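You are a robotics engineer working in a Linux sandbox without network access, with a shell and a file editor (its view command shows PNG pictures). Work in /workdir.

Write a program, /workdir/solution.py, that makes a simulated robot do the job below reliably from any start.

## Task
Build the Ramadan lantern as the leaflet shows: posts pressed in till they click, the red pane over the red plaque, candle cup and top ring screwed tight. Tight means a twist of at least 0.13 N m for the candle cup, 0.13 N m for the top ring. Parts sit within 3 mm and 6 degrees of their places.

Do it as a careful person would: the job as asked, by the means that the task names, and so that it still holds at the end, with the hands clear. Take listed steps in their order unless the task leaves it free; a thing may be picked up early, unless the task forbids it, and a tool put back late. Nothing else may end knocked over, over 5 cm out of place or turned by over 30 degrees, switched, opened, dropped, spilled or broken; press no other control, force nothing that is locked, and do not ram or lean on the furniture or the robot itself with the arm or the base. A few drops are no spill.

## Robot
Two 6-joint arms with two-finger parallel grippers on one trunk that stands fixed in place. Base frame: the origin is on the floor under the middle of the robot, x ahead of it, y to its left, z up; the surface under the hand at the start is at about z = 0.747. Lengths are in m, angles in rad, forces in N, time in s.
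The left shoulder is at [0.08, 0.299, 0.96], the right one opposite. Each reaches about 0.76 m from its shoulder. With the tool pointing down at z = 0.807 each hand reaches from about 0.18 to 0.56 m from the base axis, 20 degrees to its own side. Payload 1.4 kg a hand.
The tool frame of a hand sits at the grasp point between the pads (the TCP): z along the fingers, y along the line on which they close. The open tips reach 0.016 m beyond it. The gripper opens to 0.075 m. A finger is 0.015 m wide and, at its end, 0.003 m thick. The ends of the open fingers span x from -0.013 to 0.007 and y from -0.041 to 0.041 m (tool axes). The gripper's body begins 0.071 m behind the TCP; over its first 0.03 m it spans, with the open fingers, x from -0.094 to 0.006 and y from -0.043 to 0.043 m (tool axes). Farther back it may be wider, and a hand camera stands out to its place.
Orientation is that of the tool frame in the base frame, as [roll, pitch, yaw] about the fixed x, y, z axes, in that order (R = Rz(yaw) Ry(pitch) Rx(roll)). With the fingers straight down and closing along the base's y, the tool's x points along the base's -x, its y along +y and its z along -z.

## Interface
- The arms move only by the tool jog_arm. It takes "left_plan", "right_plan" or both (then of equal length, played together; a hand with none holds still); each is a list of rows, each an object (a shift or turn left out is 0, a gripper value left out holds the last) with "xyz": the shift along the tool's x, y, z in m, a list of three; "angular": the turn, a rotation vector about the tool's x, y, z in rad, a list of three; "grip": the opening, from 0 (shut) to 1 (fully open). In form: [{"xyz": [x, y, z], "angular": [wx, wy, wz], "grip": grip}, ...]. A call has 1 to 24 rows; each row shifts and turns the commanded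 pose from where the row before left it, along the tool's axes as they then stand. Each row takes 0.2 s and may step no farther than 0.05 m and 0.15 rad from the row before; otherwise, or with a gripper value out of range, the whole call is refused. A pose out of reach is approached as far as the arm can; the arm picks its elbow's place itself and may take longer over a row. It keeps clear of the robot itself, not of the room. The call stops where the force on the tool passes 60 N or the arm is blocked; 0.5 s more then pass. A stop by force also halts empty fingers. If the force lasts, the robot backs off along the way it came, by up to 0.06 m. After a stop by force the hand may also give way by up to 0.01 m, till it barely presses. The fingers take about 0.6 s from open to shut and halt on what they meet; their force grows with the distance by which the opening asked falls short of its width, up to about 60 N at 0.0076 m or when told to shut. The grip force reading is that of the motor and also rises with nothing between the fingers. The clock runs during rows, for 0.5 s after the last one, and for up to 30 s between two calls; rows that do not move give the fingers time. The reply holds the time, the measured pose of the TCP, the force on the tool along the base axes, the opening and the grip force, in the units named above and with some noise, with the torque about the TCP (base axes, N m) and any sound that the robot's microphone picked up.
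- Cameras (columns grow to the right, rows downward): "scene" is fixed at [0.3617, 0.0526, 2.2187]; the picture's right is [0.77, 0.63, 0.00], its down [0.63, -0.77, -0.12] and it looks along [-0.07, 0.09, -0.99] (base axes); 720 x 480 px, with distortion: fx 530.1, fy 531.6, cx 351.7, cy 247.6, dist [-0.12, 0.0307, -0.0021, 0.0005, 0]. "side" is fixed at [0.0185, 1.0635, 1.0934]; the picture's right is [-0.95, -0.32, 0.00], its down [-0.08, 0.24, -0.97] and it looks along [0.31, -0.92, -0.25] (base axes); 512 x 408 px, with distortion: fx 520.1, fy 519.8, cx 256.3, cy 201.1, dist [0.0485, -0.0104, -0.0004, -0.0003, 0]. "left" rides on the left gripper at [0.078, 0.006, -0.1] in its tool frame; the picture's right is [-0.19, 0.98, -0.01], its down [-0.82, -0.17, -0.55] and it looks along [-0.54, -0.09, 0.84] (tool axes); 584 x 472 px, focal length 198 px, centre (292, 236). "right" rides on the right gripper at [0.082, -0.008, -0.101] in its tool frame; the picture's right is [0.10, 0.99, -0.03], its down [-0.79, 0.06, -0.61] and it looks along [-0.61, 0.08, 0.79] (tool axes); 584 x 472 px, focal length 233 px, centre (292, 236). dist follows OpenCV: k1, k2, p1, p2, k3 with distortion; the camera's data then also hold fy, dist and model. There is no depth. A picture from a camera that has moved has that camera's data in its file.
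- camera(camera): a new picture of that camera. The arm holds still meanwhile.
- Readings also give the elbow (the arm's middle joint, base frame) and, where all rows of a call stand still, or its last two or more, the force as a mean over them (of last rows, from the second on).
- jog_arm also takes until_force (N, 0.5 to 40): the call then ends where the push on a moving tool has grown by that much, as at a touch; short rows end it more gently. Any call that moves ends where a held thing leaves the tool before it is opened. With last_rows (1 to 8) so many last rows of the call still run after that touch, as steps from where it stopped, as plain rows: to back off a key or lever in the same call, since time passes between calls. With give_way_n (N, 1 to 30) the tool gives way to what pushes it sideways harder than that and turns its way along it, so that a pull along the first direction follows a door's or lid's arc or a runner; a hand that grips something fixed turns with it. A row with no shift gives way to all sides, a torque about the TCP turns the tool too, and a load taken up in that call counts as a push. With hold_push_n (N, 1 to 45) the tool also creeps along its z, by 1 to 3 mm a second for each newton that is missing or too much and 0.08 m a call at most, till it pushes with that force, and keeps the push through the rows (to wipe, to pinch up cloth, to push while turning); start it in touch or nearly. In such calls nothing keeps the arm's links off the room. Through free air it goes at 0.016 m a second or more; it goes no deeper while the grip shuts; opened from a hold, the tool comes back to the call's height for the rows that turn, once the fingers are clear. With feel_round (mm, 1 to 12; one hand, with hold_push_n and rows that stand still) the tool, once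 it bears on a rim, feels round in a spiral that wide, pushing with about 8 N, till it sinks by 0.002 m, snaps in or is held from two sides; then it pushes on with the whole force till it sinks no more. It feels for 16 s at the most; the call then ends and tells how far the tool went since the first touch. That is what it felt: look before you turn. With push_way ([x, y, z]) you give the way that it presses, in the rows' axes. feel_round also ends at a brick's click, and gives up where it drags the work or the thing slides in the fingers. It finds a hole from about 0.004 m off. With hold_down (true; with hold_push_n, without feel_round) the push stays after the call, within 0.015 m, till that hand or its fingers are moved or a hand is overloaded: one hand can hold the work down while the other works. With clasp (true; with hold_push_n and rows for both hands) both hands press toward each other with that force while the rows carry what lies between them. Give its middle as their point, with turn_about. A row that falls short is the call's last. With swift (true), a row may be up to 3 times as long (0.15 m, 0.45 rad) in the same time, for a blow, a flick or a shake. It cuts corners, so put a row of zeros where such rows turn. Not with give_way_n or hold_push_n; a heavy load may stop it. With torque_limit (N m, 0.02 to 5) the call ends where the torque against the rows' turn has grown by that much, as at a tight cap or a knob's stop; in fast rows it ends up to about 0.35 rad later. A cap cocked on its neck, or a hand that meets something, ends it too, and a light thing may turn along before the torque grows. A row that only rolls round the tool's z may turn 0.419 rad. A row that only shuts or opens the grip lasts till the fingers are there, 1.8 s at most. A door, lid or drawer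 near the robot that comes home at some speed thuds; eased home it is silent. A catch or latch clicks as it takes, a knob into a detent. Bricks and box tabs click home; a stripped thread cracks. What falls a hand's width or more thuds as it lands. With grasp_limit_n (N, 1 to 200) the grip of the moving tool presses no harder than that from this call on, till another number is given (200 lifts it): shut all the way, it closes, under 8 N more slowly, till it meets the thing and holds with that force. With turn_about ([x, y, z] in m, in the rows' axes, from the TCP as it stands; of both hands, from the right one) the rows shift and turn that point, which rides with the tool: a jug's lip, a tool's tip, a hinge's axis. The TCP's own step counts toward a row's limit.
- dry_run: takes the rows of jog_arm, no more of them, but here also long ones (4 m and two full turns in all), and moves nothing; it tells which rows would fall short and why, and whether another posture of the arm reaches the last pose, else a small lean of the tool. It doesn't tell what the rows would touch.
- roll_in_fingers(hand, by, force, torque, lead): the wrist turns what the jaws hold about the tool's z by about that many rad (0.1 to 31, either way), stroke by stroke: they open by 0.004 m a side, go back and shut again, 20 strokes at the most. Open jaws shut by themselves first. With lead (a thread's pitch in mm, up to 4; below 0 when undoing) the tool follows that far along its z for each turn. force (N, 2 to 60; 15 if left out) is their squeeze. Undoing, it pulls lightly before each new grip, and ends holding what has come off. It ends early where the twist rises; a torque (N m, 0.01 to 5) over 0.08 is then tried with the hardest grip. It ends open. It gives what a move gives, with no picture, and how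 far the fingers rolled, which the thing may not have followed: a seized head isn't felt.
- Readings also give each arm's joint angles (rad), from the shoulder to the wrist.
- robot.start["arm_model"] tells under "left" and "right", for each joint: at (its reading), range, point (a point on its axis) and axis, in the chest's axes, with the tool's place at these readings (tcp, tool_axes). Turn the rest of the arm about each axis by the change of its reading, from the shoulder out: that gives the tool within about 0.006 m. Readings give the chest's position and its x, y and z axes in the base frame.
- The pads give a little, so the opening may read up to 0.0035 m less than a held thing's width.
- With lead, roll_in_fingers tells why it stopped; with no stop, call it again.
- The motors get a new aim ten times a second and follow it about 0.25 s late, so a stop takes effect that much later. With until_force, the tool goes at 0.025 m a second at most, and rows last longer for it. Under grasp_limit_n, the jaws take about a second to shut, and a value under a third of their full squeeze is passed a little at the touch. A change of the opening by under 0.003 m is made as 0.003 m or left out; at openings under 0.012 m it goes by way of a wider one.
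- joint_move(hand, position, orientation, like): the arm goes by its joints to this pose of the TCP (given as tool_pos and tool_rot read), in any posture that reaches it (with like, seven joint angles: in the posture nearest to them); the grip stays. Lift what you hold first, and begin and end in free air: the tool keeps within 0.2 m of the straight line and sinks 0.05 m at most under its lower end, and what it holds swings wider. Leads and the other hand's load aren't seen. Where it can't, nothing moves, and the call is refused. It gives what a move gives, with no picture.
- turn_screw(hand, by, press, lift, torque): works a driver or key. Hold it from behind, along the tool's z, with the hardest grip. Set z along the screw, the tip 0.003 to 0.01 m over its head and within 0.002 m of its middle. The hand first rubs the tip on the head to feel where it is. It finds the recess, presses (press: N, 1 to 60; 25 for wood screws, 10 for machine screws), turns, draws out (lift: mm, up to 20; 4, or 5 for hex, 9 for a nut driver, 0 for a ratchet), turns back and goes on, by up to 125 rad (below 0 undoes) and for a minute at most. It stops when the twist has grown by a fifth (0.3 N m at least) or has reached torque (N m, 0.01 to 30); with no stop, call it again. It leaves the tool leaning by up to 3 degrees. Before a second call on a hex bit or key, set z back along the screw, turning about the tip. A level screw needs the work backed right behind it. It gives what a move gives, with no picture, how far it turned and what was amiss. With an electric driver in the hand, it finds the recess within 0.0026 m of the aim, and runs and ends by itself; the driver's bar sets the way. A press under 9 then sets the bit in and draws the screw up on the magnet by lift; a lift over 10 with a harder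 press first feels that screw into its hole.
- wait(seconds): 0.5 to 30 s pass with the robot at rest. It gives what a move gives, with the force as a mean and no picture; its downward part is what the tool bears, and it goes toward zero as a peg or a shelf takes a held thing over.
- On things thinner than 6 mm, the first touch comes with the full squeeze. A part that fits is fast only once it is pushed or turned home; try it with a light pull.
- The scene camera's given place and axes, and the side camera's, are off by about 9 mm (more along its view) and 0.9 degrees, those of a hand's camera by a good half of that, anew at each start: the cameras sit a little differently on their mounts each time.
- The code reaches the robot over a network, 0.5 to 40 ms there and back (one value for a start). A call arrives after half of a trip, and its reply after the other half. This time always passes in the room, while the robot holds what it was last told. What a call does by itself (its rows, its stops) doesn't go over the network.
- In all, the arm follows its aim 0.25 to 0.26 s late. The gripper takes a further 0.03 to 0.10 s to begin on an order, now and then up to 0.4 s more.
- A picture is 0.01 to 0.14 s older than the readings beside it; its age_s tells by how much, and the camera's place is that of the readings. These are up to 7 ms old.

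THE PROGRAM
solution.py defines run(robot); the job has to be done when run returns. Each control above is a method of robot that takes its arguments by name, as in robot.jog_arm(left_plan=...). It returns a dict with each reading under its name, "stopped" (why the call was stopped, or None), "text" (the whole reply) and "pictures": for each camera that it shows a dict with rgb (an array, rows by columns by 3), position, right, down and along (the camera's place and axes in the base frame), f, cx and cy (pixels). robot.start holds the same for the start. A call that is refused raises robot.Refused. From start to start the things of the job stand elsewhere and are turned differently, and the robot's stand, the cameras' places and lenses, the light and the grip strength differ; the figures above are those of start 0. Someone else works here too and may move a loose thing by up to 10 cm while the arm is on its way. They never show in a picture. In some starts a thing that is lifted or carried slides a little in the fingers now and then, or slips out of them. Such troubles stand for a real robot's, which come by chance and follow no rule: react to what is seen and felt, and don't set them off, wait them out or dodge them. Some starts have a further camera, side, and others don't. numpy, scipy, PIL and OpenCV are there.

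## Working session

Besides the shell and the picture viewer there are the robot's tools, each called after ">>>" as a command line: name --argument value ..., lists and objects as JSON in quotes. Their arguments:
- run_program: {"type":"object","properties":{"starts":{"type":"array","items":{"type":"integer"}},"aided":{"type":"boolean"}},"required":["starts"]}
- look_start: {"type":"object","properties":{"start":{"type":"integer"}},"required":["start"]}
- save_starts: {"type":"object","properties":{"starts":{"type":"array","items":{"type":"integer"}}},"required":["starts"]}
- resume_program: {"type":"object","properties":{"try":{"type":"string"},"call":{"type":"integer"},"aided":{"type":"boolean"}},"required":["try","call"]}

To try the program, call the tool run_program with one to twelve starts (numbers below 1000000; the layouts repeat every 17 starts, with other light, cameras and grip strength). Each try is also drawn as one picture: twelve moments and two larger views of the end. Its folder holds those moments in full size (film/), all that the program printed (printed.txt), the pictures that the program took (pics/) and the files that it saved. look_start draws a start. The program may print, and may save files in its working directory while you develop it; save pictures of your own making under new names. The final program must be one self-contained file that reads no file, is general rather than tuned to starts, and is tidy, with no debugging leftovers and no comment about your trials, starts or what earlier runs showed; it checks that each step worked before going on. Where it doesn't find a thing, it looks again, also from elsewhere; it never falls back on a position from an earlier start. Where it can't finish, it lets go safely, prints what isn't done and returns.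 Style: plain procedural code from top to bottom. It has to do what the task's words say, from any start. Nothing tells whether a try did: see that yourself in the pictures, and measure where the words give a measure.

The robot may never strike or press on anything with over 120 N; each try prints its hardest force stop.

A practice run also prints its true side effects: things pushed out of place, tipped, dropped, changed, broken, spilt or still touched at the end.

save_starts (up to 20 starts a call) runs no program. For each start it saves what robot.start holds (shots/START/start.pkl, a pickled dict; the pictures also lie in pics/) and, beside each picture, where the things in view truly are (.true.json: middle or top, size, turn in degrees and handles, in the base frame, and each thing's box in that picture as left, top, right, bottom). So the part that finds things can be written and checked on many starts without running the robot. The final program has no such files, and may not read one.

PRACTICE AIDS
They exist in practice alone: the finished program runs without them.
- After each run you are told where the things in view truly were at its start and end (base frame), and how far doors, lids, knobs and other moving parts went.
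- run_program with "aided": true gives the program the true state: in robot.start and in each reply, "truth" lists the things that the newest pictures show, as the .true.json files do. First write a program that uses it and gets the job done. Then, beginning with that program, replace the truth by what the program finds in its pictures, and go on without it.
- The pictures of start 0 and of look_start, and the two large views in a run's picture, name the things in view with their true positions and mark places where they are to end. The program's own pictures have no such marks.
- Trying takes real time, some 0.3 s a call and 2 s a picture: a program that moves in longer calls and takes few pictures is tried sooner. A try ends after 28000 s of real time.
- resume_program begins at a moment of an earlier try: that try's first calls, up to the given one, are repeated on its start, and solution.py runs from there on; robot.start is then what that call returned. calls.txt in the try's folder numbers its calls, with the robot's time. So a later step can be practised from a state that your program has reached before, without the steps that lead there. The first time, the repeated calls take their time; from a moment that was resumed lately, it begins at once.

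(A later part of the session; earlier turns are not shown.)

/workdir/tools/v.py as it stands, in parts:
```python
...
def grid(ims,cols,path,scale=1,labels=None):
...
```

View /workdir/runs/053_start317/film.png

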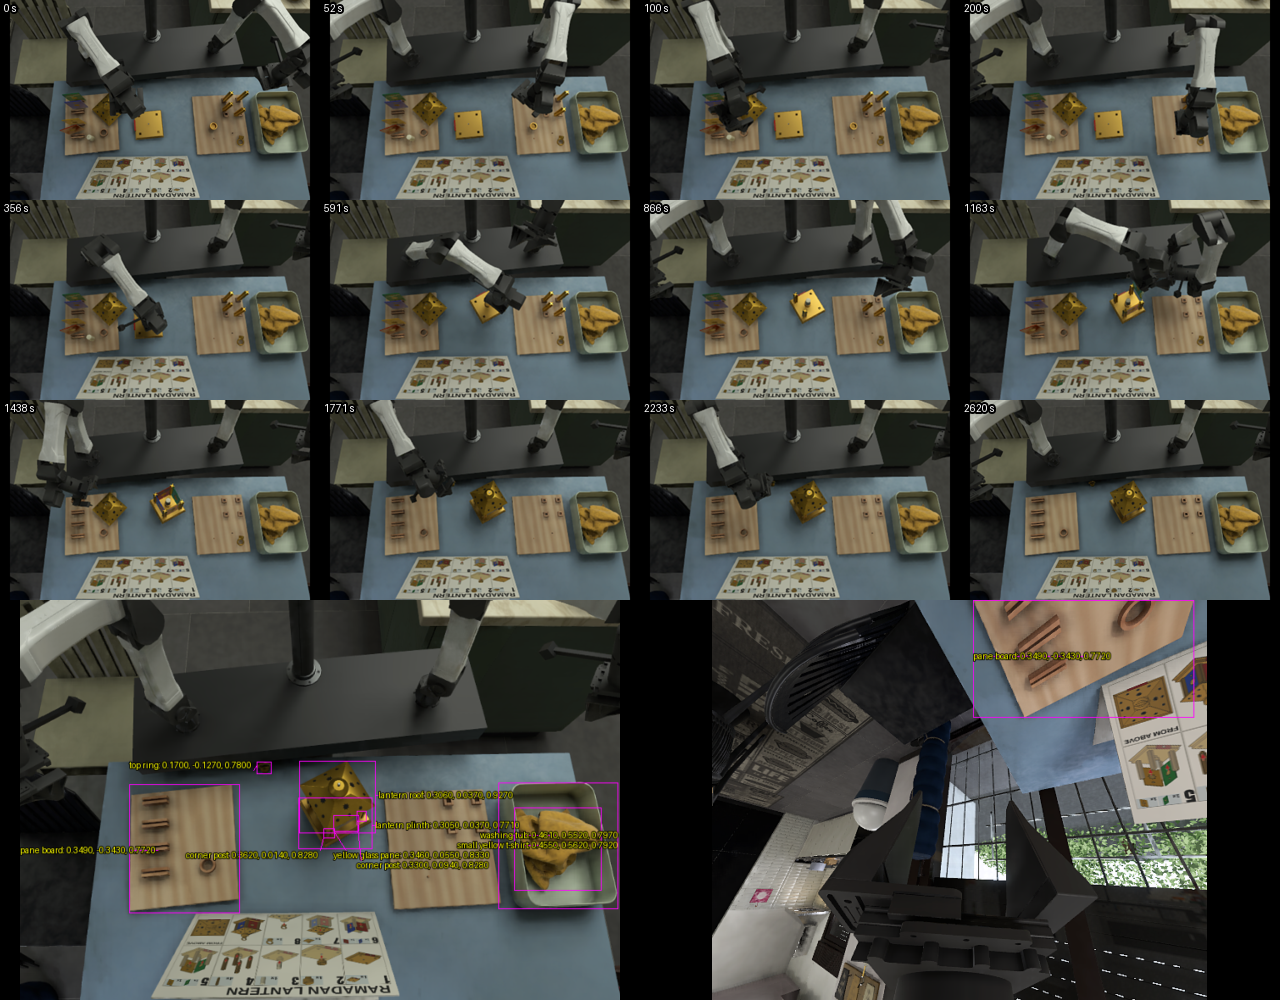

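View /workdir/runs/053_start321/film.png

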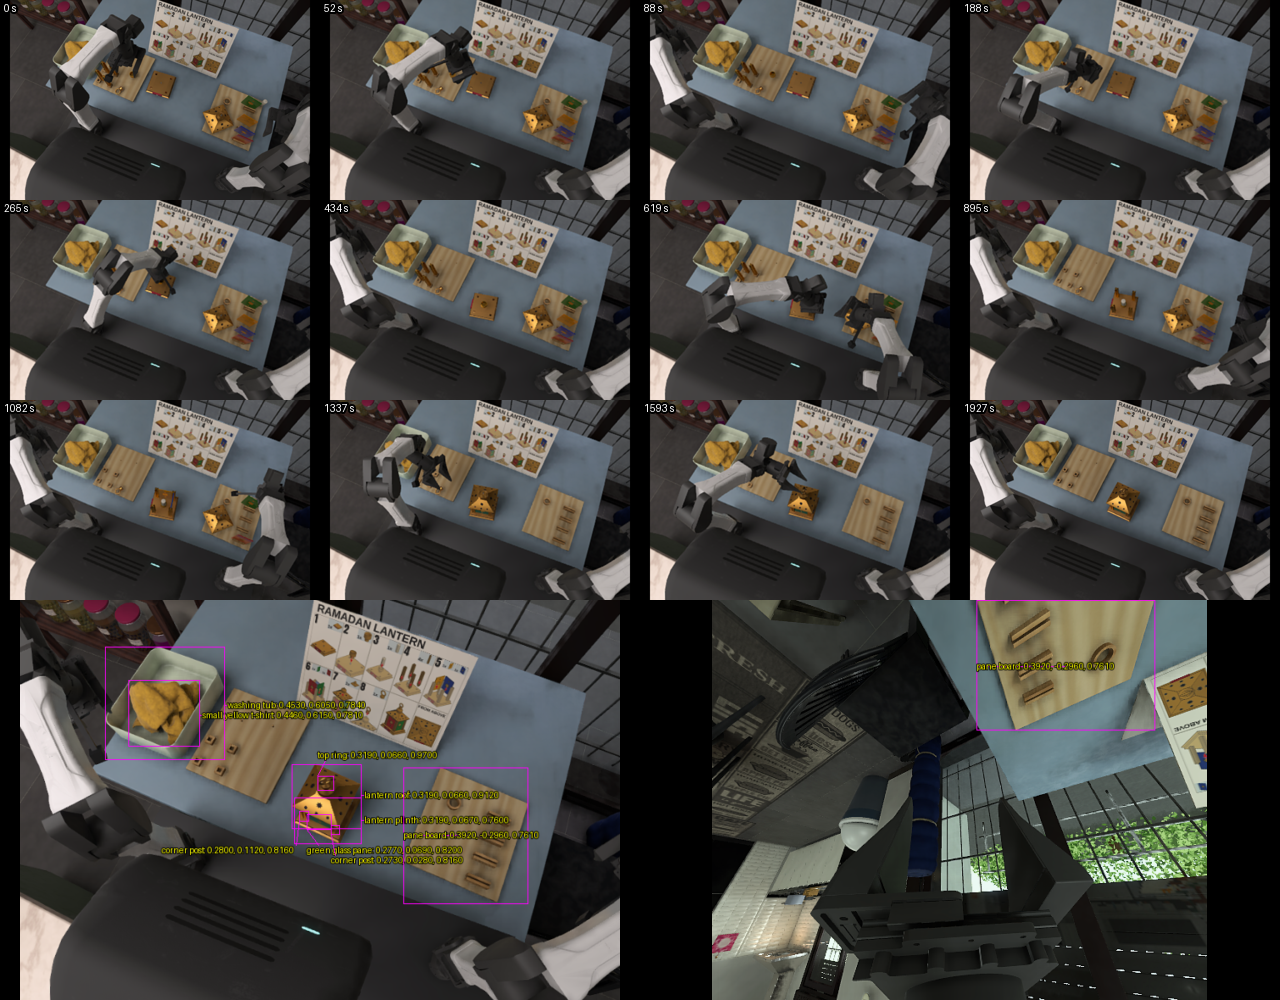

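```bash
cd /workdir && md5sum solution.py && cat src/f_planning.py
```

```text
836907d019d4d73f3944969e2b5570f2  solution.py


# ---------------------------------------------------------------- keeping clear

TRUNK = np.array([faces_of(block(-0.3, 0.16, -0.44, 0.44, 0.6, 0.86)), faces_of(block(-0.1, 0, -0.04, 0.04, 0.8, 1.6))]
                 + [faces_of(np.vstack([circle(0.055, -0.1), circle(0.055, 0.09)]) + FOOT[hand]) for hand in HANDS])
BALL = unit(np.vstack([np.eye(3), -np.eye(3), block(-1, 1, -1, 1, -1, 1)]))
LINK_RADIUS = 0.042
ARM_MARGIN = np.repeat([0.008, 0.025], [9, 11])[:, None, None] * [0, 0, 0, 1]
OPEN = 0.075
TUCKED = [np.array([0, -0.1, 1.45, 1.3, 0, 0]), np.array([0, -0.6, 1.7, 1.2, 0, 0]), np.array([0, 0.1, 1.0, 1.1, 0, 0])]
PARKED = {'left': TUCKED[0] + [0.9, 0, 0, 0, 0, 0], 'right': TUCKED[0] - [0.7, 0, 0, 0, 0, 0]}


def links(hand, q):
    """Points along an arm: the upper arm, the cranked forearm, the wrist and the motor that stands out from it."""
    (_, shoulder, elbow, knuckle, wrist, _), axes, _ = skeleton(q + ARM[hand]['offset'])
    crank = elbow + 0.06 * unit(np.cross(knuckle - elbow, axes[2]))
    points = [np.linspace(shoulder, elbow, 5), np.linspace(crank, knuckle, 5)[1:], wrist, wrist + 0.062 * axes[4]]
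    return apply(ARM[hand]['base'], FOOT[hand] + np.vstack(points))


def arm_solids(hand, q, width):
    balls = [np.c_[BALL, -BALL @ centre - LINK_RADIUS] for centre in links(hand, q)]
    return np.vstack([placed(gripper(hand, width)['faces'], true_pose(hand, q, ARM[hand])), balls])


def obstacles(things, arms=()):
    """What to keep clear of: the furniture, some things and, with room to spare, some arms' solids."""
    return {'faces': np.vstack([WORLD['furniture'], solids_of(things)] + [faces - ARM_MARGIN for faces in arms]),
            'skin': np.vstack([np.zeros((0, 3))] + [skin(thing) for thing in things])}


def gap_to(room, points, faces):
    """The gap between a body, given by its skin and its solids, and the obstacles or the table."""
    centre = points.mean(0)
    reach = norm(points - centre).max() + 0.04
    near_faces = room['faces'][(room['faces'] @ np.r_[centre, 1]).max(1) < reach]
    near_skin = room['skin'][norm(room['skin'] - centre) < reach]
    return min(distance(points, near_faces).min(), distance(near_skin, faces).min(initial=0.04),
               points[:, 2].min() - WORLD['table'])


def clearance(hand, q, width, room, load=None, slack=(0.0, 0.0)):
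    """The smallest gap round an arm and its load. By the slack, the fingertips count as farther off and as higher."""
    T, shape = true_pose(hand, q, ARM[hand]), gripper(hand, width)
    faces = placed(shape['faces'], T)
    gaps = [gap_to(room, apply(T, shape['fingers']) + slack[1] * UP, faces[[0, 2]]) + slack[0],
            gap_to(room, apply(T, shape['body']), np.delete(faces, [0, 2], 0)),
            distance(links(hand, q)[4:], room['faces']).min() - LINK_RADIUS,
            distance(apply(forward(hand, q), np.vstack(shape['solids'])), TRUNK).min()]
    if load:
        carried = {'kind': load['kind'], 'T': T @ load['hold']}
        gaps.append(gap_to(room, skin(carried), solids_of([carried])))
    return min(gaps)


def effort(a, b):
    """About how far a hand travels between two postures, its turn counted in."""
    return norm((b - a) * [0.45, 0.45, 0.4, 0.3, 0.25, 0.15])


def escapes(hand, q):
    """A posture itself, and those with the tool drawn up from it, or back."""
    T, found = true_pose(hand, q, ARM[hand]), [q]
    for way in (UP, -T[:3, 2]):
        reached = (joints_for(hand, shift(*far * way) @ T) for far in (0.12, 0.08, 0.04))
        found += [escape for escape in reached if escape is not None][:1]
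    return found


def route(hand, start, goal, width, room, load, detours):
    """Postures that lead from one to another with nothing in the way, or None. The gap round the arm has to widen
    with the distance from the ends, quickly if it can. The wrist also keeps off the arm's upright axis."""
    gap = cache(lambda *q: min(clearance(hand, np.array(q), width, room, load),
                               skeleton(q)[0][5] @ rz(q[0])[:, 0] - 0.03))

    def clear(a, b, widening):
        for q in np.linspace(a, b, int(effort(a, b) / 0.02) + 2):
            if gap(*q) < min(0.028, *(gap(*end) - 0.002 + widening(effort(q, end)) for end in (start, goal))):
                return False
        return b[2] > FOREARM_BEND + 0.2

    def lifted(q, tucked, share):
        return q + share * (tucked - q) * [0, 1, 1, 1, 1, 0]

    rng, shares = np.random.default_rng(WORLD['troubles']), (0, 0.25, 0.55, 1)
    ways = [[start, first, lifted(first, tucked, a), lifted(last, tucked, b), last, goal]
            for first, last, tucked, a, b in product(escapes(hand, start), escapes(hand, goal), TUCKED, shares, shares)]
    ways.sort(key=lambda way: effort(np.array(way[:-1]), way[1:]).sum())
    for _ in range(detours):
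        tucked = TUCKED[rng.integers(len(TUCKED))]
        asides = [lifted(q, tucked, rng.uniform(0, 0.6)) + rng.normal(0, 0.2, 6) for q in (start, goal)]
        first, last = np.clip(asides, Q_LOW + 0.1, Q_HIGH - 0.1)
        ways.append([start, first, lifted(first, tucked, 1), lifted(last, tucked, 1), last, goal])
    for widening, way in product([lambda far: 0.1 * far, lambda far: 0.1 * far ** 2 - 0.002], ways):
        if all(clear(a, b, widening) for a, b in zip(way, way[1:])):
            return way[1:]
    return None


# ---------------------------------------------------------------- choosing grasps and viewpoints

# Per kind, in mm: the heights at which the pads may take it, the handiest first, each with its width there.
GRIPS = {'cup': [(23, 32), (6, 18)],
         'candle': [(35, 22), (49, 22), (25, 22), (12, 22)],
         'post': [(90, 16), (106, 16), (65, 16), (42, 16), (20, 16)],
         'pane': [(87, 3), (100, 3), (60, 3), (30, 3), (7, 3)],
         'roof': [(61, 42)],
         'ring': [(6, 22), (LOOP_MIDDLE, 2 * WIRE)]}
DEPTH = {'cup': STUD, 'candle': CUP_TOP - CUP_FLOOR, 'post': PEG, 'pane': PANE_TOP + 1, 'roof': SKIRT, 'ring': STUD}
SCREWED, LONG = ('cup', 'ring'), ('candle', 'post', 'pane')
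PAD, APPROACH, STROKE_OPENING, FIRST_TURN = 0.009, 0.035, 0.052, 0.4
HAND_OVER = 3.0   # what it costs to pass a part to the other hand
TILTS = np.radians([15, 0, 25, 35, -15, -30, 45, 52, 60, 67, 75, -45, -60, -70, -80, 82, 90, -90, 104])


def grasp(point, heading, tilt):
    """The tool's pose with the middle of its pads at a point."""
    return pose(pointing(heading, tilt), point) @ shift(0, 0, -PAD)


def grasps(thing, batch):
    """Options for taking a thing. After the first batch the jaws may lie off a flat thing's middle, stand askew
    to it, open less or lie lower."""
    kind, mm = thing['kind'], WORLD['mm']
    if batch:
        ways = np.random.default_rng(batch).uniform([0, -1.5, -10, -1.2, 0.008, -len(GRIPS[kind])],
                                                    [2 * np.pi, 2.4, 30, 1.2, 0.015, len(GRIPS[kind])], (4000, 6))
        ways[:, 3] -= np.clip(ways[:, 3], -0.4, 0.4)
        ways = np.maximum(ways, [0, -9, 0, -9, 0, 0])
    else:
        count = SYMMETRY[kind] if kind in ('post', 'pane') else 24
        ways = product(bearing(thing['T'][2]) + np.arange(count) * 2 * np.pi / count, TILTS, [0], [0],
                       [0.012 if kind == 'pane' else 0.016], range(1 + (kind in LONG)))
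    for heading, tilt, back, skew, spare, site in ways:
        height, width = GRIPS[kind][int(site)]
        shallow = (back / 6 * (width > 10) + 2 * (thing['T'][2, 2] < 0.7)) * MM
        flat = width < 10 or kind == 'post'
        back = 0 if width > 10 else back if kind == 'pane' else LOOP - 3
        skew *= flat * (1 if kind == 'ring' else 0.6)
        heading -= wrap(heading, 2 * np.pi / SYMMETRY[kind]) if flat else 0
        point = rz(heading) @ [-back * np.sign(tilt), 0, height + min(0.15 * back, 2)] * mm
        G = grasp(point, heading, tilt) @ shift(0, 0, -min(shallow, 0.005))
        oddness = 3 * abs(skew) + 0.01 * back + 60 * (0.016 - spare + shallow) + 0.7 * int(site)
        yield {'cost': 0.5 * (tilt - 0.25) ** 2 + oddness, 'at': about(point, rz(skew)) @ G, 'hold': inv(G),
               'width': width * mm, 'opening': width * mm + spare + (0.011 if kind == 'post' else 0.025) * abs(skew)}


def end_grasps(ring):
    """Options for taking the lying ring by its two ends, also askew, to get it out of a narrow place."""
    length = (LOOP_MIDDLE + LOOP + WIRE + 1) * WORLD['mm']
    ways = np.random.default_rng(0).uniform(-1, 1, (1500, 5)) * [0.65, 0.6, 0.25, 0.003, 1]
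    for skew, tilt, lean, aside, side in ways if ring['T'][2, 2] < 0.5 else ():
        R = pointing(bearing(ring['T'][:, 2]) + np.sign(side) * QUARTER + skew, tilt) @ rx(lean)
        at = inv(ring['T']) @ pose(R, middle(ring)) @ shift(aside, 0, -PAD)
        yield {'cost': 1.2 + skew ** 2 + 200 * abs(aside), 'at': at, 'hold': inv(at), 'width': length,
               'opening': length + 0.014}


def rim_grasps(pane):
    """Options for taking a lying pane: by its long edges, if the jaws span them, or with one finger under its rim.
    The fingers then point down but come in along the pane, which swings up between them as it is lifted."""
    mm, centre = WORLD['mm'], PANE_TOP / 2 * WORLD['mm'] * UP
    ways = np.random.default_rng(0).uniform(-1, 1, (900, 3)) * [2.3, 0.6, 0.8]
    for end, face, (around, lean, pitch) in product((0, np.pi), (0, np.pi), ways) if pane['T'][2, 2] < 0.9 else ():
        like, out = about(centre, rx(end) @ rz(face)), ry(-around)[:, 2]
        point = centre + out / np.abs(out / [PANE_HALF - 6, 1, PANE_TOP / 2 - 6]).max() * mm
        G = grasp(point, 0, around + lean)
        yield {'cost': 1 + lean ** 2 + 2 * pitch ** 2, 'at': like @ G @ about(PAD * UP, rx(pitch)), 'hold': inv(G),
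               'width': 3 * mm, 'opening': 0.01 + 0.017 * abs(pitch), 'way': -(pane['T'] @ like @ G)[:3, 2]}
        if 2 * PANE_HALF * mm < OPEN - MM and abs(around) < 0.1:
            G = pose(rx(-QUARTER) @ rz(-QUARTER) @ ry(lean), centre * (1 + pitch / 2)) @ shift(0, 0, -0.012)
            yield {'cost': 1 + 2 * lean ** 2 + pitch ** 2, 'at': like @ G, 'hold': inv(G),
                   'width': 2 * PANE_HALF * mm, 'opening': OPEN}


def fits(kind, hand, option):
    """Whether the hand touches a part with its pads alone."""
    shape, held = gripper(hand, option['width'] + 0.004), {'kind': kind, 'T': option['hold']}
    return (distance(shape['skin'], solids_of([held])).min() > 0 and distance(skin(held), shape['faces']).min() > 0
            and distance(skin(held), shape['faces'][4:]).min() > 0.005)


def strain(q):
    """How near a posture is to the joints' limits and to a straight elbow."""
    return np.square(np.maximum(1 - np.r_[q - Q_LOW, Q_HIGH - q, (q[2] - FOREARM_BEND - 0.2) / 2] / 0.25, 0)).sum()


def cost_of(hand, T, heights, width=None, room=None, slack=(0.004, 0.0), least=0.006, up=UP):
    """What it costs to hold the tool at some heights over a pose: endless where it can't, more where it is tight."""
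    postures = []
    for height in heights:
        postures.append(joints_for(hand, shift(*height * up) @ T))
        if postures[-1] is None:
            return np.inf
    gap = min(clearance(hand, q, width, room, slack=slack) for q in postures) if room else 1
    tightness = np.interp(gap / MM, [-6, 6, 9, 12, 18], [22, 2, 1.1, 0.5, 0])
    return np.inf if gap < least else max(map(strain, postures)) + tightness


def pick_options(thing, batches=8):
    """The grasps that can be reached, mostly from above with about level jaws, cheapest first. Those like one that
    has missed cost more. Batch after batch is tried, with less and less room asked for, till a cheap one is found."""
    room, options = obstacles(all_but(thing)), []
    special = {'ring': end_grasps, 'pane': rim_grasps}.get(thing['kind'])
    for batch in range(batches):
        if any(option['cost'] < batch for option in options):
            break
        for option in [*grasps(thing, batch), *(special(thing) if special and batch == 1 else ())]:
            T, way = thing['T'] @ option['at'], option.get('way', UP)
            slack = (0.004, 0.006 * (thing['T'][2, 2] < 0.7 and way is UP))
            for hand in HANDS if (way is not UP or abs(T[2, 1]) < 0.2 + 0.05 * batch) and T[2, 2] < -0.1 else ():
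                cost = cost_of(hand, T, (0, APPROACH), option['opening'], room, slack, 0.002 * min(1, 5 - batch), way)
                cost += option['cost'] + 8 * (T[2, 1] * way[2]) ** 2
                cost += sum(2 * np.exp(-np.square((T - missed) * [2, 2, 2, 120]).sum()) for missed in WORLD['missed'])
                coming = {'hold': inv(shift(*0.015 * way) @ T) @ thing['T'], 'width': option['opening'] - 0.006}
                if cost < np.inf and fits(thing['kind'], hand, option) and fits(thing['kind'], hand, coming):
                    options.append({**option, 'cost': cost, 'hand': hand})
    return sorted(options, key=lambda option: option['cost'])


def like_turns(kind):
    """In how many ways, turned about its axis, a part is tried in its seat."""
    return SYMMETRY[kind] if kind in ('post', 'pane', 'roof') else 24


def place_option(kind, hand, hold, seats, room=None):
    """The cheapest of a held part's like poses in some seats: cost and pose. The far seats come first, and poses
    in which the hand doesn't hide the part from the other arm."""
    count, best = like_turns(kind), (np.inf, None)
    heights, width = (0.003 * (kind in SCREWED), DEPTH[kind] * WORLD['mm'] + 0.02), GRIPS[kind][0][1] * WORLD['mm']
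    stages, slack = ((0, width), (-FIRST_TURN * (kind in SCREWED), width + 0.01)), 0.004 if kind == 'pane' else 0.008
    by_ends = abs(hold[1, 0 if kind == 'pane' else 2]) > 0.7
    for T in [seat @ pose(rz(2 * np.pi * k / count)) for seat in seats for k in range(count) if not by_ends]:
        q, place = joints_for(hand, T @ inv(hold)), T[:3, 3]
        hiding = unit(apply(T @ inv(hold), WRIST) - place) @ unit(foot(OTHER[hand]) - place)
        cost = np.inf if q is None else 0.1 * q[5] ** 2 + 0.06 / norm(place - foot(hand)) + 0.4 * max(hiding - 0.5, 0)
        if cost < np.inf and cost + strain(q) < best[0]:
            cost += max(cost_of(hand, T @ pose(rz(turn)) @ inv(hold), heights, opening, room, (slack, 0))
                        for turn, opening in stages)
            best = min(best, (cost, T), key=lambda pair: pair[0])
    return best


def transfer(kind, options, seats, room=None):
    """The cheapest of some grasps for taking a part and putting it into a seat: cost and grasp."""
    best = (np.inf, None)
    for option in options:
        if option['cost'] + 0.1 < best[0]:
            cost = option['cost'] + min(HAND_OVER, place_option(kind, option['hand'], option['hold'], seats, room)[0])
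            best = min(best, (cost, option), key=lambda pair: pair[0])
    return best


def foot(hand):
    return apply(ARM[hand]['base'], FOOT[hand])


def showing_poses(hand, room):
    """Free poses of a tool over the bench that the other hand can get at too, the easiest first."""
    found, rng = [], np.random.default_rng(WORLD['troubles'])
    ways = rng.uniform([0.3, 0.06, 0.1, -1.3, -0.3, -2], [1.1, 0.3, 0.3, 1.3, 2, 2], (5000, 6))
    for *spot, heading, tilt, roll in ways:
        point = apply(bench()[0], spot)
        far = max(norm(point - foot(side)) for side in HANDS)
        if far < 0.62 and len(found) < 300 and distance([point], room['faces'])[0] > 0.08:
            T = pose(pointing(bearing(point - foot(hand)) + heading, tilt, roll), point)
            cost = max(cost_of(hand, T @ shift(0, 0, -back), (0,), OPEN, room) for back in (0, APPROACH))
            found += [(cost + 2 * far + spot[2], T)] if cost < 0.7 else []
    return [T for _, T in sorted(found, key=lambda pair: pair[0])]


def meetings(kind, giver, held, wanted, poses, room):
    """Those of some grasps with which the other hand can take a held part over, each with a pose for the giver."""
    taker, own = OTHER[giver], placed(gripper(giver, held['width'] + 0.012)['faces'], inv(held['hold']))
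    for option in wanted:
        apart = distance(apply(option['at'], gripper(taker, option['opening'])['skin']), own).min() > 0.006
        coming = [held['hold'] @ option['at'] @ shift(0, 0, -back) for back in (0, APPROACH)]
        for T in poses[giver] if apart else ():
            postures = [joints_for(taker, T @ at, 0.12) for at in coming]
            if all(q is not None for q in postures):
                giving = joints_for(giver, T)
                faces = np.vstack([room['faces'], arm_solids(giver, giving, held['width']) - ARM_MARGIN])
                if (min(clearance(taker, q, option['opening'], {**room, 'faces': faces}) for q in postures) > 0
                        and clearance(giver, giving, held['width'], room, {**held, 'kind': kind}) > 0.02):
                    yield {**option, 'hand': taker}, T
                    break


def hand_over_option(thing, giver, seats, forced):
    """How the other hand may take a load over: to put it in itself, or else to give it back in one of several better
    grasps, or else, if forced, in any way."""
    kind, taker, room, upright = thing['kind'], OTHER[giver], obstacles(all_but(thing)), {**thing, 'T': np.eye(4)}
    ways = [{**way, 'at': inv(way['hold']), 'opening': way['width'] + 0.02}
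            for way in [*grasps(upright, 0), *islice(grasps(upright, 1), 400)]]
    ways = sorted((way for way in ways if fits(kind, taker, way)), key=lambda way: way['cost'])
    poses = {hand: showing_poses(hand, room) for hand in HANDS}
    good = {hand: [way for way in ways[:200] if place_option(kind, hand, way['hold'], seats, room)[0] < 2]
            for hand in HANDS}
    for found in meetings(kind, giver, thing, good[taker], poses, room):
        return found
    best = (-1 if forced else 0, None)
    for found in meetings(kind, giver, thing, ways, poses, room):
        returns = len(list(islice(meetings(kind, taker, found[0], good[giver], poses, room), 5)))
        best = max(best, (returns, found), key=lambda pair: pair[0])
        if returns == min(5, len(good[giver])):
            break
    note('   returns', best[0])  # DEV
    return best[1]


def resting_option(thing, hand, seats=()):
    """The best way to set a load down on free table, to be taken anew for some seats: cost and tool pose."""
    kind, held, room, found = thing['kind'], thing['T'], obstacles(all_but(thing)), [(np.inf, None)]
    rng = np.random.default_rng(int(WORLD['reply']['time']))
    ways = rng.uniform([0.35, 0.08, 0, 0, 0], [0.85, 0.38, 2 * np.pi, 2 * np.pi, len(RESTS[kind])], (9000, 5))
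    for x, y, heading, spin, rest in ways:
        R = rz(heading) @ RESTS[kind][int(rest)] @ rz(spin - wrap(spin, 2 * np.pi / like_turns(kind)))
        thing['T'] = bench()[0] @ shift(x, y, 0) @ resting(kind, R)
        T = raised(thing['T'] @ inv(thing['hold']), 0.003 * (R[2, 2] < 0.7))
        if abs(T[2, 1]) < 0.2 and distance(skin(thing), room['faces']).min() > 0.015:
            cost = cost_of(hand, T, (0, APPROACH), thing['width'] + 0.012, room, (0.004, 0.006))
            cost += 2 * abs(R[2, 0]) * (kind == 'ring')
            if cost < np.inf:
                found.append((cost / 4 + (transfer(kind, pick_options(thing, 1), seats, room)[0] if seats else 0), T))
                if min(cost for cost, _ in found) < 1.5 + len(found) / 30:
                    break
    thing['T'] = held
    return min(found, key=lambda pair: pair[0])


def stroke_option(hand, point, room=None):
    """The best clockwise stroke about the upright through a point: worth, tilt, first and last heading. It leaves
    the arm some reach to spare."""
    best, beyond = (0, 0, 0, 0), point + 0.015 * unit((point - foot(hand)) * [1, 1, 0])
    for tilt in (0.25, 0.45, 0, 0.65, 0.85, -0.25):
        first, headings = None, bearing(point - foot(hand)) + np.linspace(1.8, -1.8, 19)
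        for heading in headings if best[0] < 3.4 - abs(tilt - 0.25) else ():
            if (joints_for(hand, grasp(beyond, heading, tilt), 0.0) is not None
                    and cost_of(hand, grasp(point, heading, tilt), (0.006,), STROKE_OPENING, room) < 2):
                first = heading if first is None else first
                best = max(best, (first - heading - abs(tilt - 0.25), tilt, first, heading))
            else:
                first = None
    return best


def seat_of(name, number=0):
    """Where a part belongs, in the plinth's frame; a post in the socket with the given number."""
    mm, kind = WORLD['mm'], kind_of(name)
    if kind == 'post':
        return pose(p=square(SOCKET, PLINTH_TOP - PEG)[number] * mm)
    if kind == 'pane':
        return pose(rz((2, 3, 1, 0)[WORLD['panes'].index(name)] * QUARTER)) @ shift(0, -SOCKET * mm, PLINTH_TOP * mm)
    roof = POST_TOP - PEG - SKIRT
    return shift(0, 0, (PLINTH_TOP + {'cup': 0, 'candle': CUP_FLOOR, 'roof': roof, 'ring': roof + DOME_TOP}[kind]) * mm)


def seats_for(name):
    """The seats that are still free for a part."""
    seats = [seat_of(name, number) for number in range(4 if name in POSTS else 1)]
    taken = [inv(THINGS['plinth']['T']) @ thing['T'] for thing in WORLD['built'] if thing['kind'] == 'post']
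    return [seat for seat in seats if all(norm((seat - T)[:3, 3]) > 0.02 for T in taken)]


def building_spot():
    """A free pose for the plinth, turned clockwise from where it is, at which the hands can do all the rest."""
    plinth, spots, best = THINGS['plinth'], [], (np.inf, None)
    room = obstacles(all_but(plinth, THINGS['cup']))
    names = [name for name in (*PANE_COLOURS, 'post 1', 'roof', 'candle') if name in THINGS]
    options = {name: pick_options(THINGS[name]) for name in names}
    options = {name: found[:8] + found[8::len(found) // 8 + 1] for name, found in options.items() if found}
    for x, y in product(np.arange(-0.3, 0.31, 0.02), np.arange(-0.285, -0.08, 0.02)):
        spot = np.r_[apply(THINGS['leaflet']['T'], [x, y, 0])[:2], plinth['T'][2, 3]]
        way = np.linspace(plinth['T'][:3, 3], spot, 4)[1:, None] + circle(0.094, 0.008, 24) * WORLD['mm'] / MM
        tight = max(0, 0.012 - distance(way.reshape(-1, 3), room['faces']).min())
        crowded = max(0, 0.16 - distance([spot + 0.08 * UP], room['faces'])[0])
        far = {hand: norm((spot - foot(hand))[:2]) for hand in HANDS}
        stretch = sum(max(0, far[found[0]['hand']] - 0.42) ** 2 for found in options.values())
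        cost = 200 * tight + 15 * crowded + 300 * (min(far.values()) - 0.35) ** 2 + 30 * stretch
        spots.append((cost + 3 * norm(spot - plinth['T'][:3, 3]), *spot))
    for cost, *spot in sorted(spots)[:8]:
        loop = spot + seat_of('ring')[:3, 3] + LOOP_MIDDLE * WORLD['mm'] * UP
        cost += (3.6 - max(stroke_option(hand, loop)[0] for hand in HANDS)) ** 2 / 2
        for turn in np.arange(8) * np.pi / 12 if cost < best[0] else ():
            T = pose(rz(-turn) @ plinth['T'][:3, :3], spot)
            costs = [transfer(kind_of(name), found, [T @ seat_of(name)])[0] - found[0]['cost']
                     for name, found in options.items()]
            best = min(best, (cost + 0.1 * turn + sum(costs), T, costs), key=lambda pair: pair[0])
    note('spot', best[0], np.array(best[2]))  # DEV
    return best[1]


def viewpoints(hand, points, others, other_arm, floor):
    """Postures from which a hand's camera sees some points: worth, posture and the direction of its view."""
    arm, target, room, found = ARM[hand], points.mean(0), obstacles(THINGS.values(), [other_arm]), []
    rng, corners = np.random.default_rng(WORLD['troubles']), np.vstack(gripper(hand, OPEN)['solids'])
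    ways = rng.uniform([-1.4, -0.2, -2.2, -0.6, -0.6], [1.4, 1.4, 2.2, 0.6, 0.1], (1200, 5))
    for n, (heading, tilt, roll, *aside) in enumerate(ways):
        R, sight, away = pointing(bearing(target - foot(hand)) + heading, tilt, roll), unit(np.r_[aside, 1]), 0.15
        while away < 0.45 and (n < 240 or sum(worth for worth, *_ in found) < 60):
            T = pose(R, target) @ shift(*-apply(arm['mount'], sight * away))
            q = joints_for(hand, T, 0.1)
            gap = 0 if q is None else min(clearance(hand, q, OPEN, room), apply(T, corners)[:, 2].min() - floor + 0.015)
            if gap > 0.03:
                view = {'hand': hand, 'T': T @ arm['mount'], 'f': arm['f'], 'width': OPEN, 'hands': other_arm}
                found.append((share_seen(view, points, others) ** 2 / away, q, view['T'][:3, :3] @ sight))
                break
            away += 0.06 - 1.5 * gap
    return found
```

```bash
cd /workdir && cat src/g_motion.py
```

```text
# ---------------------------------------------------------------- moving and looking
# A step that doesn't work raises RuntimeError, with what was seen or felt.

GIVE = 1 / np.array([400, 400, 400, 20, 20, 15])   # how far a motor falls behind its aim, rad per N m
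STILL = {'xyz': [0, 0, 0]}


def require(condition, trouble):
    if not condition:
        raise RuntimeError(trouble)


def reading(hand, name):
    return WORLD['reply'][f'{hand}_{name}']


def read_pose(hand):
    return pose(Rotation.from_euler('xyz', reading(hand, 'tool_rot')).as_matrix(), reading(hand, 'tool_pos'))


def lens_pose(picture):
    u, _, vt = np.linalg.svd(np.column_stack([picture['right'], picture['down'], picture['along']]))
    return pose(u @ vt, picture['position'])


def posture(hand):
    return inverse(hand, read_pose(hand))


def tool(hand):
    return true_pose(hand, posture(hand), ARM[hand])


def jog(hand, rows, **options):
    """Plays some rows, and keeps track of the load: where it is, whether it has clicked home or has been lost."""
    arm = ARM[hand]
    for first in range(0, len(rows), 24):
        reply = WORLD['reply'] = WORLD['robot'].jog_arm(**{hand + '_plan': rows[first:first + 24]}, **options)
        trouble = reply['stopped'] or 'out of reach' in reply['text'] and 'out of reach'
        for side, load in [(side, ARM[side]['load']) for side in HANDS if ARM[side]['load']]:
            load['T'] = tool(side) @ load['hold'] if side == hand else load['T']
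            load['fast'] |= load['kind'] == 'post' and 'snap' in str(reply.get('heard'))
            if reading(side, 'width') < load['width'] / 2:
                ARM[side]['load'], trouble = None, f"the {load['name']} has slipped out"
                load['T'] = raised(load['T'], WORLD['table'] - skin(load)[:, 2].min())
        if trouble:
            arm.update(aim=posture(hand), goal=tool(hand), lag=np.zeros(6))
            raise RuntimeError(trouble)


def drive(hand, aims, still=0):
    """Leads the motors' aims through some postures."""
    poses = [forward(hand, ARM[hand]['aim'])]
    for a, b in zip([ARM[hand]['aim'], *aims], aims):
        coarse = np.array([forward(hand, q) for q in np.linspace(a, b, 7)])
        steps = np.linalg.inv(coarse[:-1]) @ coarse[1:]
        count = int(6 * max(norm(steps[:, :3, 3]).max() / 0.042, norm(rotvec(steps[:, :3, :3])).max() / 0.13)) + 1
        poses += [forward(hand, q) for q in np.linspace(a, b, count + 1)[1:]]
    steps = [inv(A) @ B for A, B in zip(poses, poses[1:])]
    rows = [{'xyz': D[:3, 3].tolist(), 'angular': rotvec(D[:3, :3]).tolist()} for D in steps]
    ARM[hand]['aim'] = aims[-1]
    jog(hand, rows + [STILL] * still)


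def set_jaws(hand, opening, force=200):
    jog(hand, [{'grip': min(float(opening) / OPEN, 1.0)}], grasp_limit_n=force)


def pushing(hand, q, force):
    """How far the aims have to lie beyond a posture for the pads to push down with a force."""
    places, axes, R = skeleton(q)
    levers = places[5] - R @ (WRIST - PAD * UP) - places
    return (GIVE + ARM[hand]['flex']) * np.cross(levers, axes)[:, 2] * force


def aims_for(hand, poses, force=0.0):
    postures = [joints_for(hand, T, 0.0) for T in poses]
    require(all(q is not None for q in postures), f"the {hand} hand can't reach that far")
    ARM[hand]['goal'] = poses[-1]
    return [q + ARM[hand]['lag'] + pushing(hand, q, force) for q in postures]


def glide(hand, T, step=0.012, force=0.0, still=0):
    """Moves the tool in a straight line."""
    drive(hand, aims_for(hand, line(ARM[hand]['goal'], T, step), force), still)


def twist(hand, point, angle, force=0.0):
    """Turns the tool clockwise about the upright through a point."""
    turns = np.linspace(0, -angle, int(abs(angle) / 0.125) + 2)[1:]
    drive(hand, aims_for(hand, [about(point, rz(turn)) @ ARM[hand]['goal'] for turn in turns], force))


def off_goal(hand):
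    """How far the foot of the load, or the middle of the pads, is from where it should be."""
    tip = ARM[hand]['load']['hold'][:3, 3] if ARM[hand]['load'] else PAD * UP
    return apply(tool(hand), tip) - apply(ARM[hand]['goal'], tip)


def home_in(hand, T, tolerance=0.4 * MM):
    """Moves the tool in a straight line, then shifts the aims till it really is there."""
    arm = ARM[hand]
    glide(hand, T, 0.008)
    for _ in range(6):
        note('     home', off_goal(hand) * 1000, reading(hand, 'force'), level=2 if norm(reading(hand, 'force')) > 8 or _ == 5 else 3)  # DEV
        if norm(off_goal(hand) * [1, 1, 0.5]) < tolerance:
            break
        require(norm(off_goal(hand)) < 0.003 or norm(reading(hand, 'force')) < 14, f'the {hand} hand has met something')
        arm['lag'] = arm['lag'] + 0.6 * (joints_for(hand, T, 0.0) - posture(hand))
        arm['lag'] /= max(1, np.abs(arm['lag']).max() / 0.15)
        glide(hand, T)


def solids_now(hand):
    return arm_solids(hand, posture(hand), reading(hand, 'width'))


def room_for(hand):
    return obstacles(all_but(ARM[hand]['load']), [solids_now(OTHER[hand])])


def way_to(hand, q, detours=150):
    return route(hand, posture(hand), q, reading(hand, 'width'), room_for(hand), ARM[hand]['load'], detours)


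def travel(hand, q, still=1):
    """Takes an arm to a posture, round whatever is in the way."""
    arm = ARM[hand]
    require(q is not None, f"the {hand} hand can't reach that far")
    if effort(posture(hand), q) > 0.015:
        way = way_to(hand, q)
        require(way, f'no free way for the {hand} arm')
        arm.update(goal=true_pose(hand, q, arm), lag=np.zeros(6), amend=np.eye(4))
        drive(hand, [b for a, b in zip([posture(hand), *way], way) if norm(b - a) > 1e-6], still)


def park(hand):
    """Takes an arm aside; the other one first, if that is in its way."""
    for side in [hand] if way_to(hand, PARKED[hand]) else [OTHER[hand], hand]:
        travel(side, PARKED[side], 0)


def look(hand):
    arm, picture = ARM[hand], WORLD['robot'].camera(camera=hand)['pictures'][hand]
    view = {'hand': hand, 'q': inverse(hand, lens_pose(picture) @ inv(arm['bracket'])), 'rgb': picture['rgb'],
            'f': arm['f'], 'slack': 0.2, 'width': reading(hand, 'width'),
            'other': (posture(OTHER[hand]), reading(OTHER[hand], 'width'))}
    place_views([view])
    return {**view, 'T': arm['amend'] @ view['T']}


def survey_postures(hand, first):
    """Postures of all sorts, high over the table, that look at the whole bench."""
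    postures = []
    for i, heading in enumerate(np.linspace(*{'left': (1.35, -0.85), 'right': (-0.6, 1.0)}[hand], 22), first):
        far, high, tilt, lean, roll = (0.5 + i * np.array([0.618, 0.414, 0.732, 0.449, 0.16])) % 1
        R = pointing(heading, 0.65 * tilt) @ rx(0.9 * lean - 0.45) @ rz(1.6 * np.sin(2 * np.pi * roll))
        reached = (joints_for(hand, pose(R, FOOT[hand] + rz(heading) @ [reach, 0, 0.09 * high - 0.005]), 0.06)
                   for reach in np.arange(0.26 + 0.08 * far + 0.05 * tilt, 0.2, -0.02))
        postures += [q for q in reached if q is not None][:1]
    return postures


def wake(robot):
    WORLD.update(robot=robot, reply=robot.start, errors=np.zeros(2 * len(ARM_SPREAD)), table=0.75,
                 furniture=TRUNK, built=[], missed=[], troubles=0)
    make_shapes(1.0)
    for hand in HANDS:
        picture = robot.start['pictures'][hand]
        ARM[hand] = {'bracket': inv(read_pose(hand)) @ lens_pose(picture), 'f': picture['f'], 'load': None,
                     'aim': posture(hand), 'goal': read_pose(hand), 'lag': np.zeros(6), 'amend': np.eye(4)}
        ARM[hand].update(arm_from(np.zeros(len(ARM_SPREAD)), hand))


def find_all(views, points):
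    """Finds the leaflet, the plinth, the furniture and the parts."""
    THINGS.clear()
    learn_greys(views)
    require(find_leaflet(views, points), 'the leaflet is not to be seen')
    level_on(THINGS['leaflet'], views)
    WORLD['panes'] = read_leaflet(views)
    require(find_plinth(views), 'the plinth is not to be seen')
    level_on(THINGS['plinth'], views)
    WORLD['built'] = [THINGS['plinth']]
    require(turn_to_plaque(views), 'the red plaque is not to be seen')
    WORLD['blocks'] = find_blocks(views, BOARD * WORLD['mm'], np.multiply((250, 280), WORLD['mm']), 0.003, 2)
    WORLD['blocks'] += find_blocks(views, 0.085, (0.22, 0.286), 0.016, 1)
    trunk = pose(rz(bearing(foot('left') - foot('right')) - QUARTER), foot('left')) @ shift(*-FOOT['left'])
    WORLD['furniture'] = np.array([*placed(TRUNK, trunk), *map(faces_of, WORLD['blocks'])])
    find_parts(PARTS, views, bench())
    find_parts([name for name in PARTS if name not in THINGS or THINGS[name]['gone']], views, bench())
    add_rails()


def survey(views):
    """Looks all over the bench, adding to some views; calibrates the arms from them, and finds what is there."""
    for hand in HANDS:
        drive(hand, [PARKED[hand]])
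    for hand, first in product(HANDS, [len(views)]):
        for q in survey_postures(hand, first):
            drive(hand, [q], 2)
            views.append(look(hand))
        drive(hand, [PARKED[hand]])
    keep('survey', views)  # DEV
    find_all(views, calibrate(views))
    checkpoint('survey')  # DEV
```

```bash
cd /workdir && ls runs/053_start321 runs/053_start317; cat runs/053_start321/printed.txt; python3 - <<'EOF'
import re
for s in (321,317):
    L=[l.split() for l in open(f'/workdir/runs/053_start{s}/calls.txt')]
    out=''.join({'jog_arm':'j','camera':'C'}.get(l[3],'?') for l in L)
    print(s)
    for i in range(700,len(out),50): print(i+1,L[i][1],out[i:i+50])
EOF
ls runs/053_start321/pics/*.png | wc -l; ls runs/053_start317/pics/*.png | wc -l; cat tools/v.py
```

```text
runs/053_start317:
calls.txt
film
film.png
pics
printed.txt
solution.py

runs/053_start321:
calls.txt
film
film.png
pics
printed.txt
solution.py
Trouble: no free way for the left arm.
Trouble: the lantern is not where it was.
Trouble: the lantern or its plaque is not to be seen.
Trouble: the lantern or its plaque is not to be seen.
Trouble: the lantern or its plaque is not to be seen.
Trouble: the lantern or its plaque is not to be seen.
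Trouble: the lantern or its plaque is not to be seen.
Trouble: the lantern or its plaque is not to be seen.
Trouble: the left hand finds no place to look from.
The lantern is built.
321
701 1196.9 jjjjjCCjjjjjjjCCjjjjCjCjCjjCjjjjjjjjjjjjCCCjjjjjCC
751 1319.2 jjjjjjjjCCjjjCCjjCjjCjCjjjCjjjjjjjjjjjjjjjjjjjjjCj
801 1479.6 CjjCjjjCjjjjjjjjjjjjjCCCjjjCCjjjCCjCCjjjjjjjjCCjjj
851 1583.3 jCCjjjCjjjjCjCjCjCjCjCjCjCjCjCjCjjCjCjjCjjjCjjjjjj
901 1766.4 jjjjjjjjCjjjjjjjjjjjjjjjjjCjjjjjjjjjjjjjjjCjjjjjjj
951 1829.1 jjjjjjjjjCjjjjjjjjjjjjjjjjCjjjjjjjjjjjjjjjjjCjjjjj
1001 1891.4 jjjjjjjjjjCjjjjjjjjjjjjjjCjjj
317
701 1295.8 jjCjjjjjjjjjjjjjjCCCjjjjjjjCCjjCCjjjjjjjCCjjjCjCjC
751 1408.3 jjCjjjjjjjjjjjjjCjjCjCjjCjjjjjjjjjjCCCjCCjjjjjCCjj
801 1513.8 jCCjjCjCjCjjCjjjjjjjjjjjjjjjjjjjjjjjCjCjCjjjCjjjjj
851 1647.3 jjjjjCjCjCjjCjCjCjjCjCjCjjCjCjjCjjjCjCjCjjjjCjjjjj
901 1837.7 jjCjjCjjjCjjjjjjjjCjCjCjjjjjjjjjCjjCjjjCjjjjjjCjjC
951 2138.1 jjCjjjjjjjCjCjCjjjCjjjjjjCjCjCjjjjjjjjCjCjjCjjCjjC
1001 2405.4 jjCjjjjjjjCjCjjCjjjjjjCjCjjCjjjjjj
250
262
import pickle,cv2,numpy as np
def log(run): return pickle.load(open(f'/workdir/runs/{run}/log.pkl','rb'))
def grid(ims,cols,path,scale=1,labels=None):
    out=[]
    for i,im in enumerate(ims):
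        im=cv2.resize(np.ascontiguousarray(im),None,fx=scale,fy=scale,interpolation=cv2.INTER_CUBIC if scale>1 else cv2.INTER_AREA)
        cv2.putText(im,str(labels[i] if labels else i),(4,14),0,0.5,(255,255,0),1); out.append(im)
    h=max(i.shape[0] for i in out);w=max(i.shape[1] for i in out)
    out=[np.pad(i,((0,h-i.shape[0]),(0,w-i.shape[1]),(0,0))) for i in out]
    while len(out)%cols: out.append(out[0]*0)
    cv2.imwrite(path,np.vstack([np.hstack(out[i:i+cols]) for i in range(0,len(out),cols)])[...,::-1])
```

```bash
cd /workdir && cat > tools/w29.py <<'EOF'
import sys,glob,os,cv2
sys.path.insert(0,'/workdir/tools')
from v import grid
run,a,b=sys.argv[1],int(sys.argv[2]),int(sys.argv[3])
L=[l.split() for l in open(f'/workdir/runs/{run}/calls.txt')]
cams=[l for l in L if l[3]=='camera']
F=sorted((f for f in glob.glob(f'/workdir/runs/{run}/pics/*.png') if '/000_' not in f),key=lambda f:int(os.path.basename(f).split('_')[0]))
print(len(cams),len(F))
sel=[(l,f) for l,f in zip(cams,F) if a<=int(l[0])<=b]
grid([cv2.imread(f)[::-1,::-1,::-1] for l,f in sel],6,'/workdir/view/w29.png',0.45,[f'{l[0]} {l[1]} {f.split("_")[-1][0]}' for l,f in sel])
EOF
python3 tools/w29.py 053_start321 835 895
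```

```text
246 246
```

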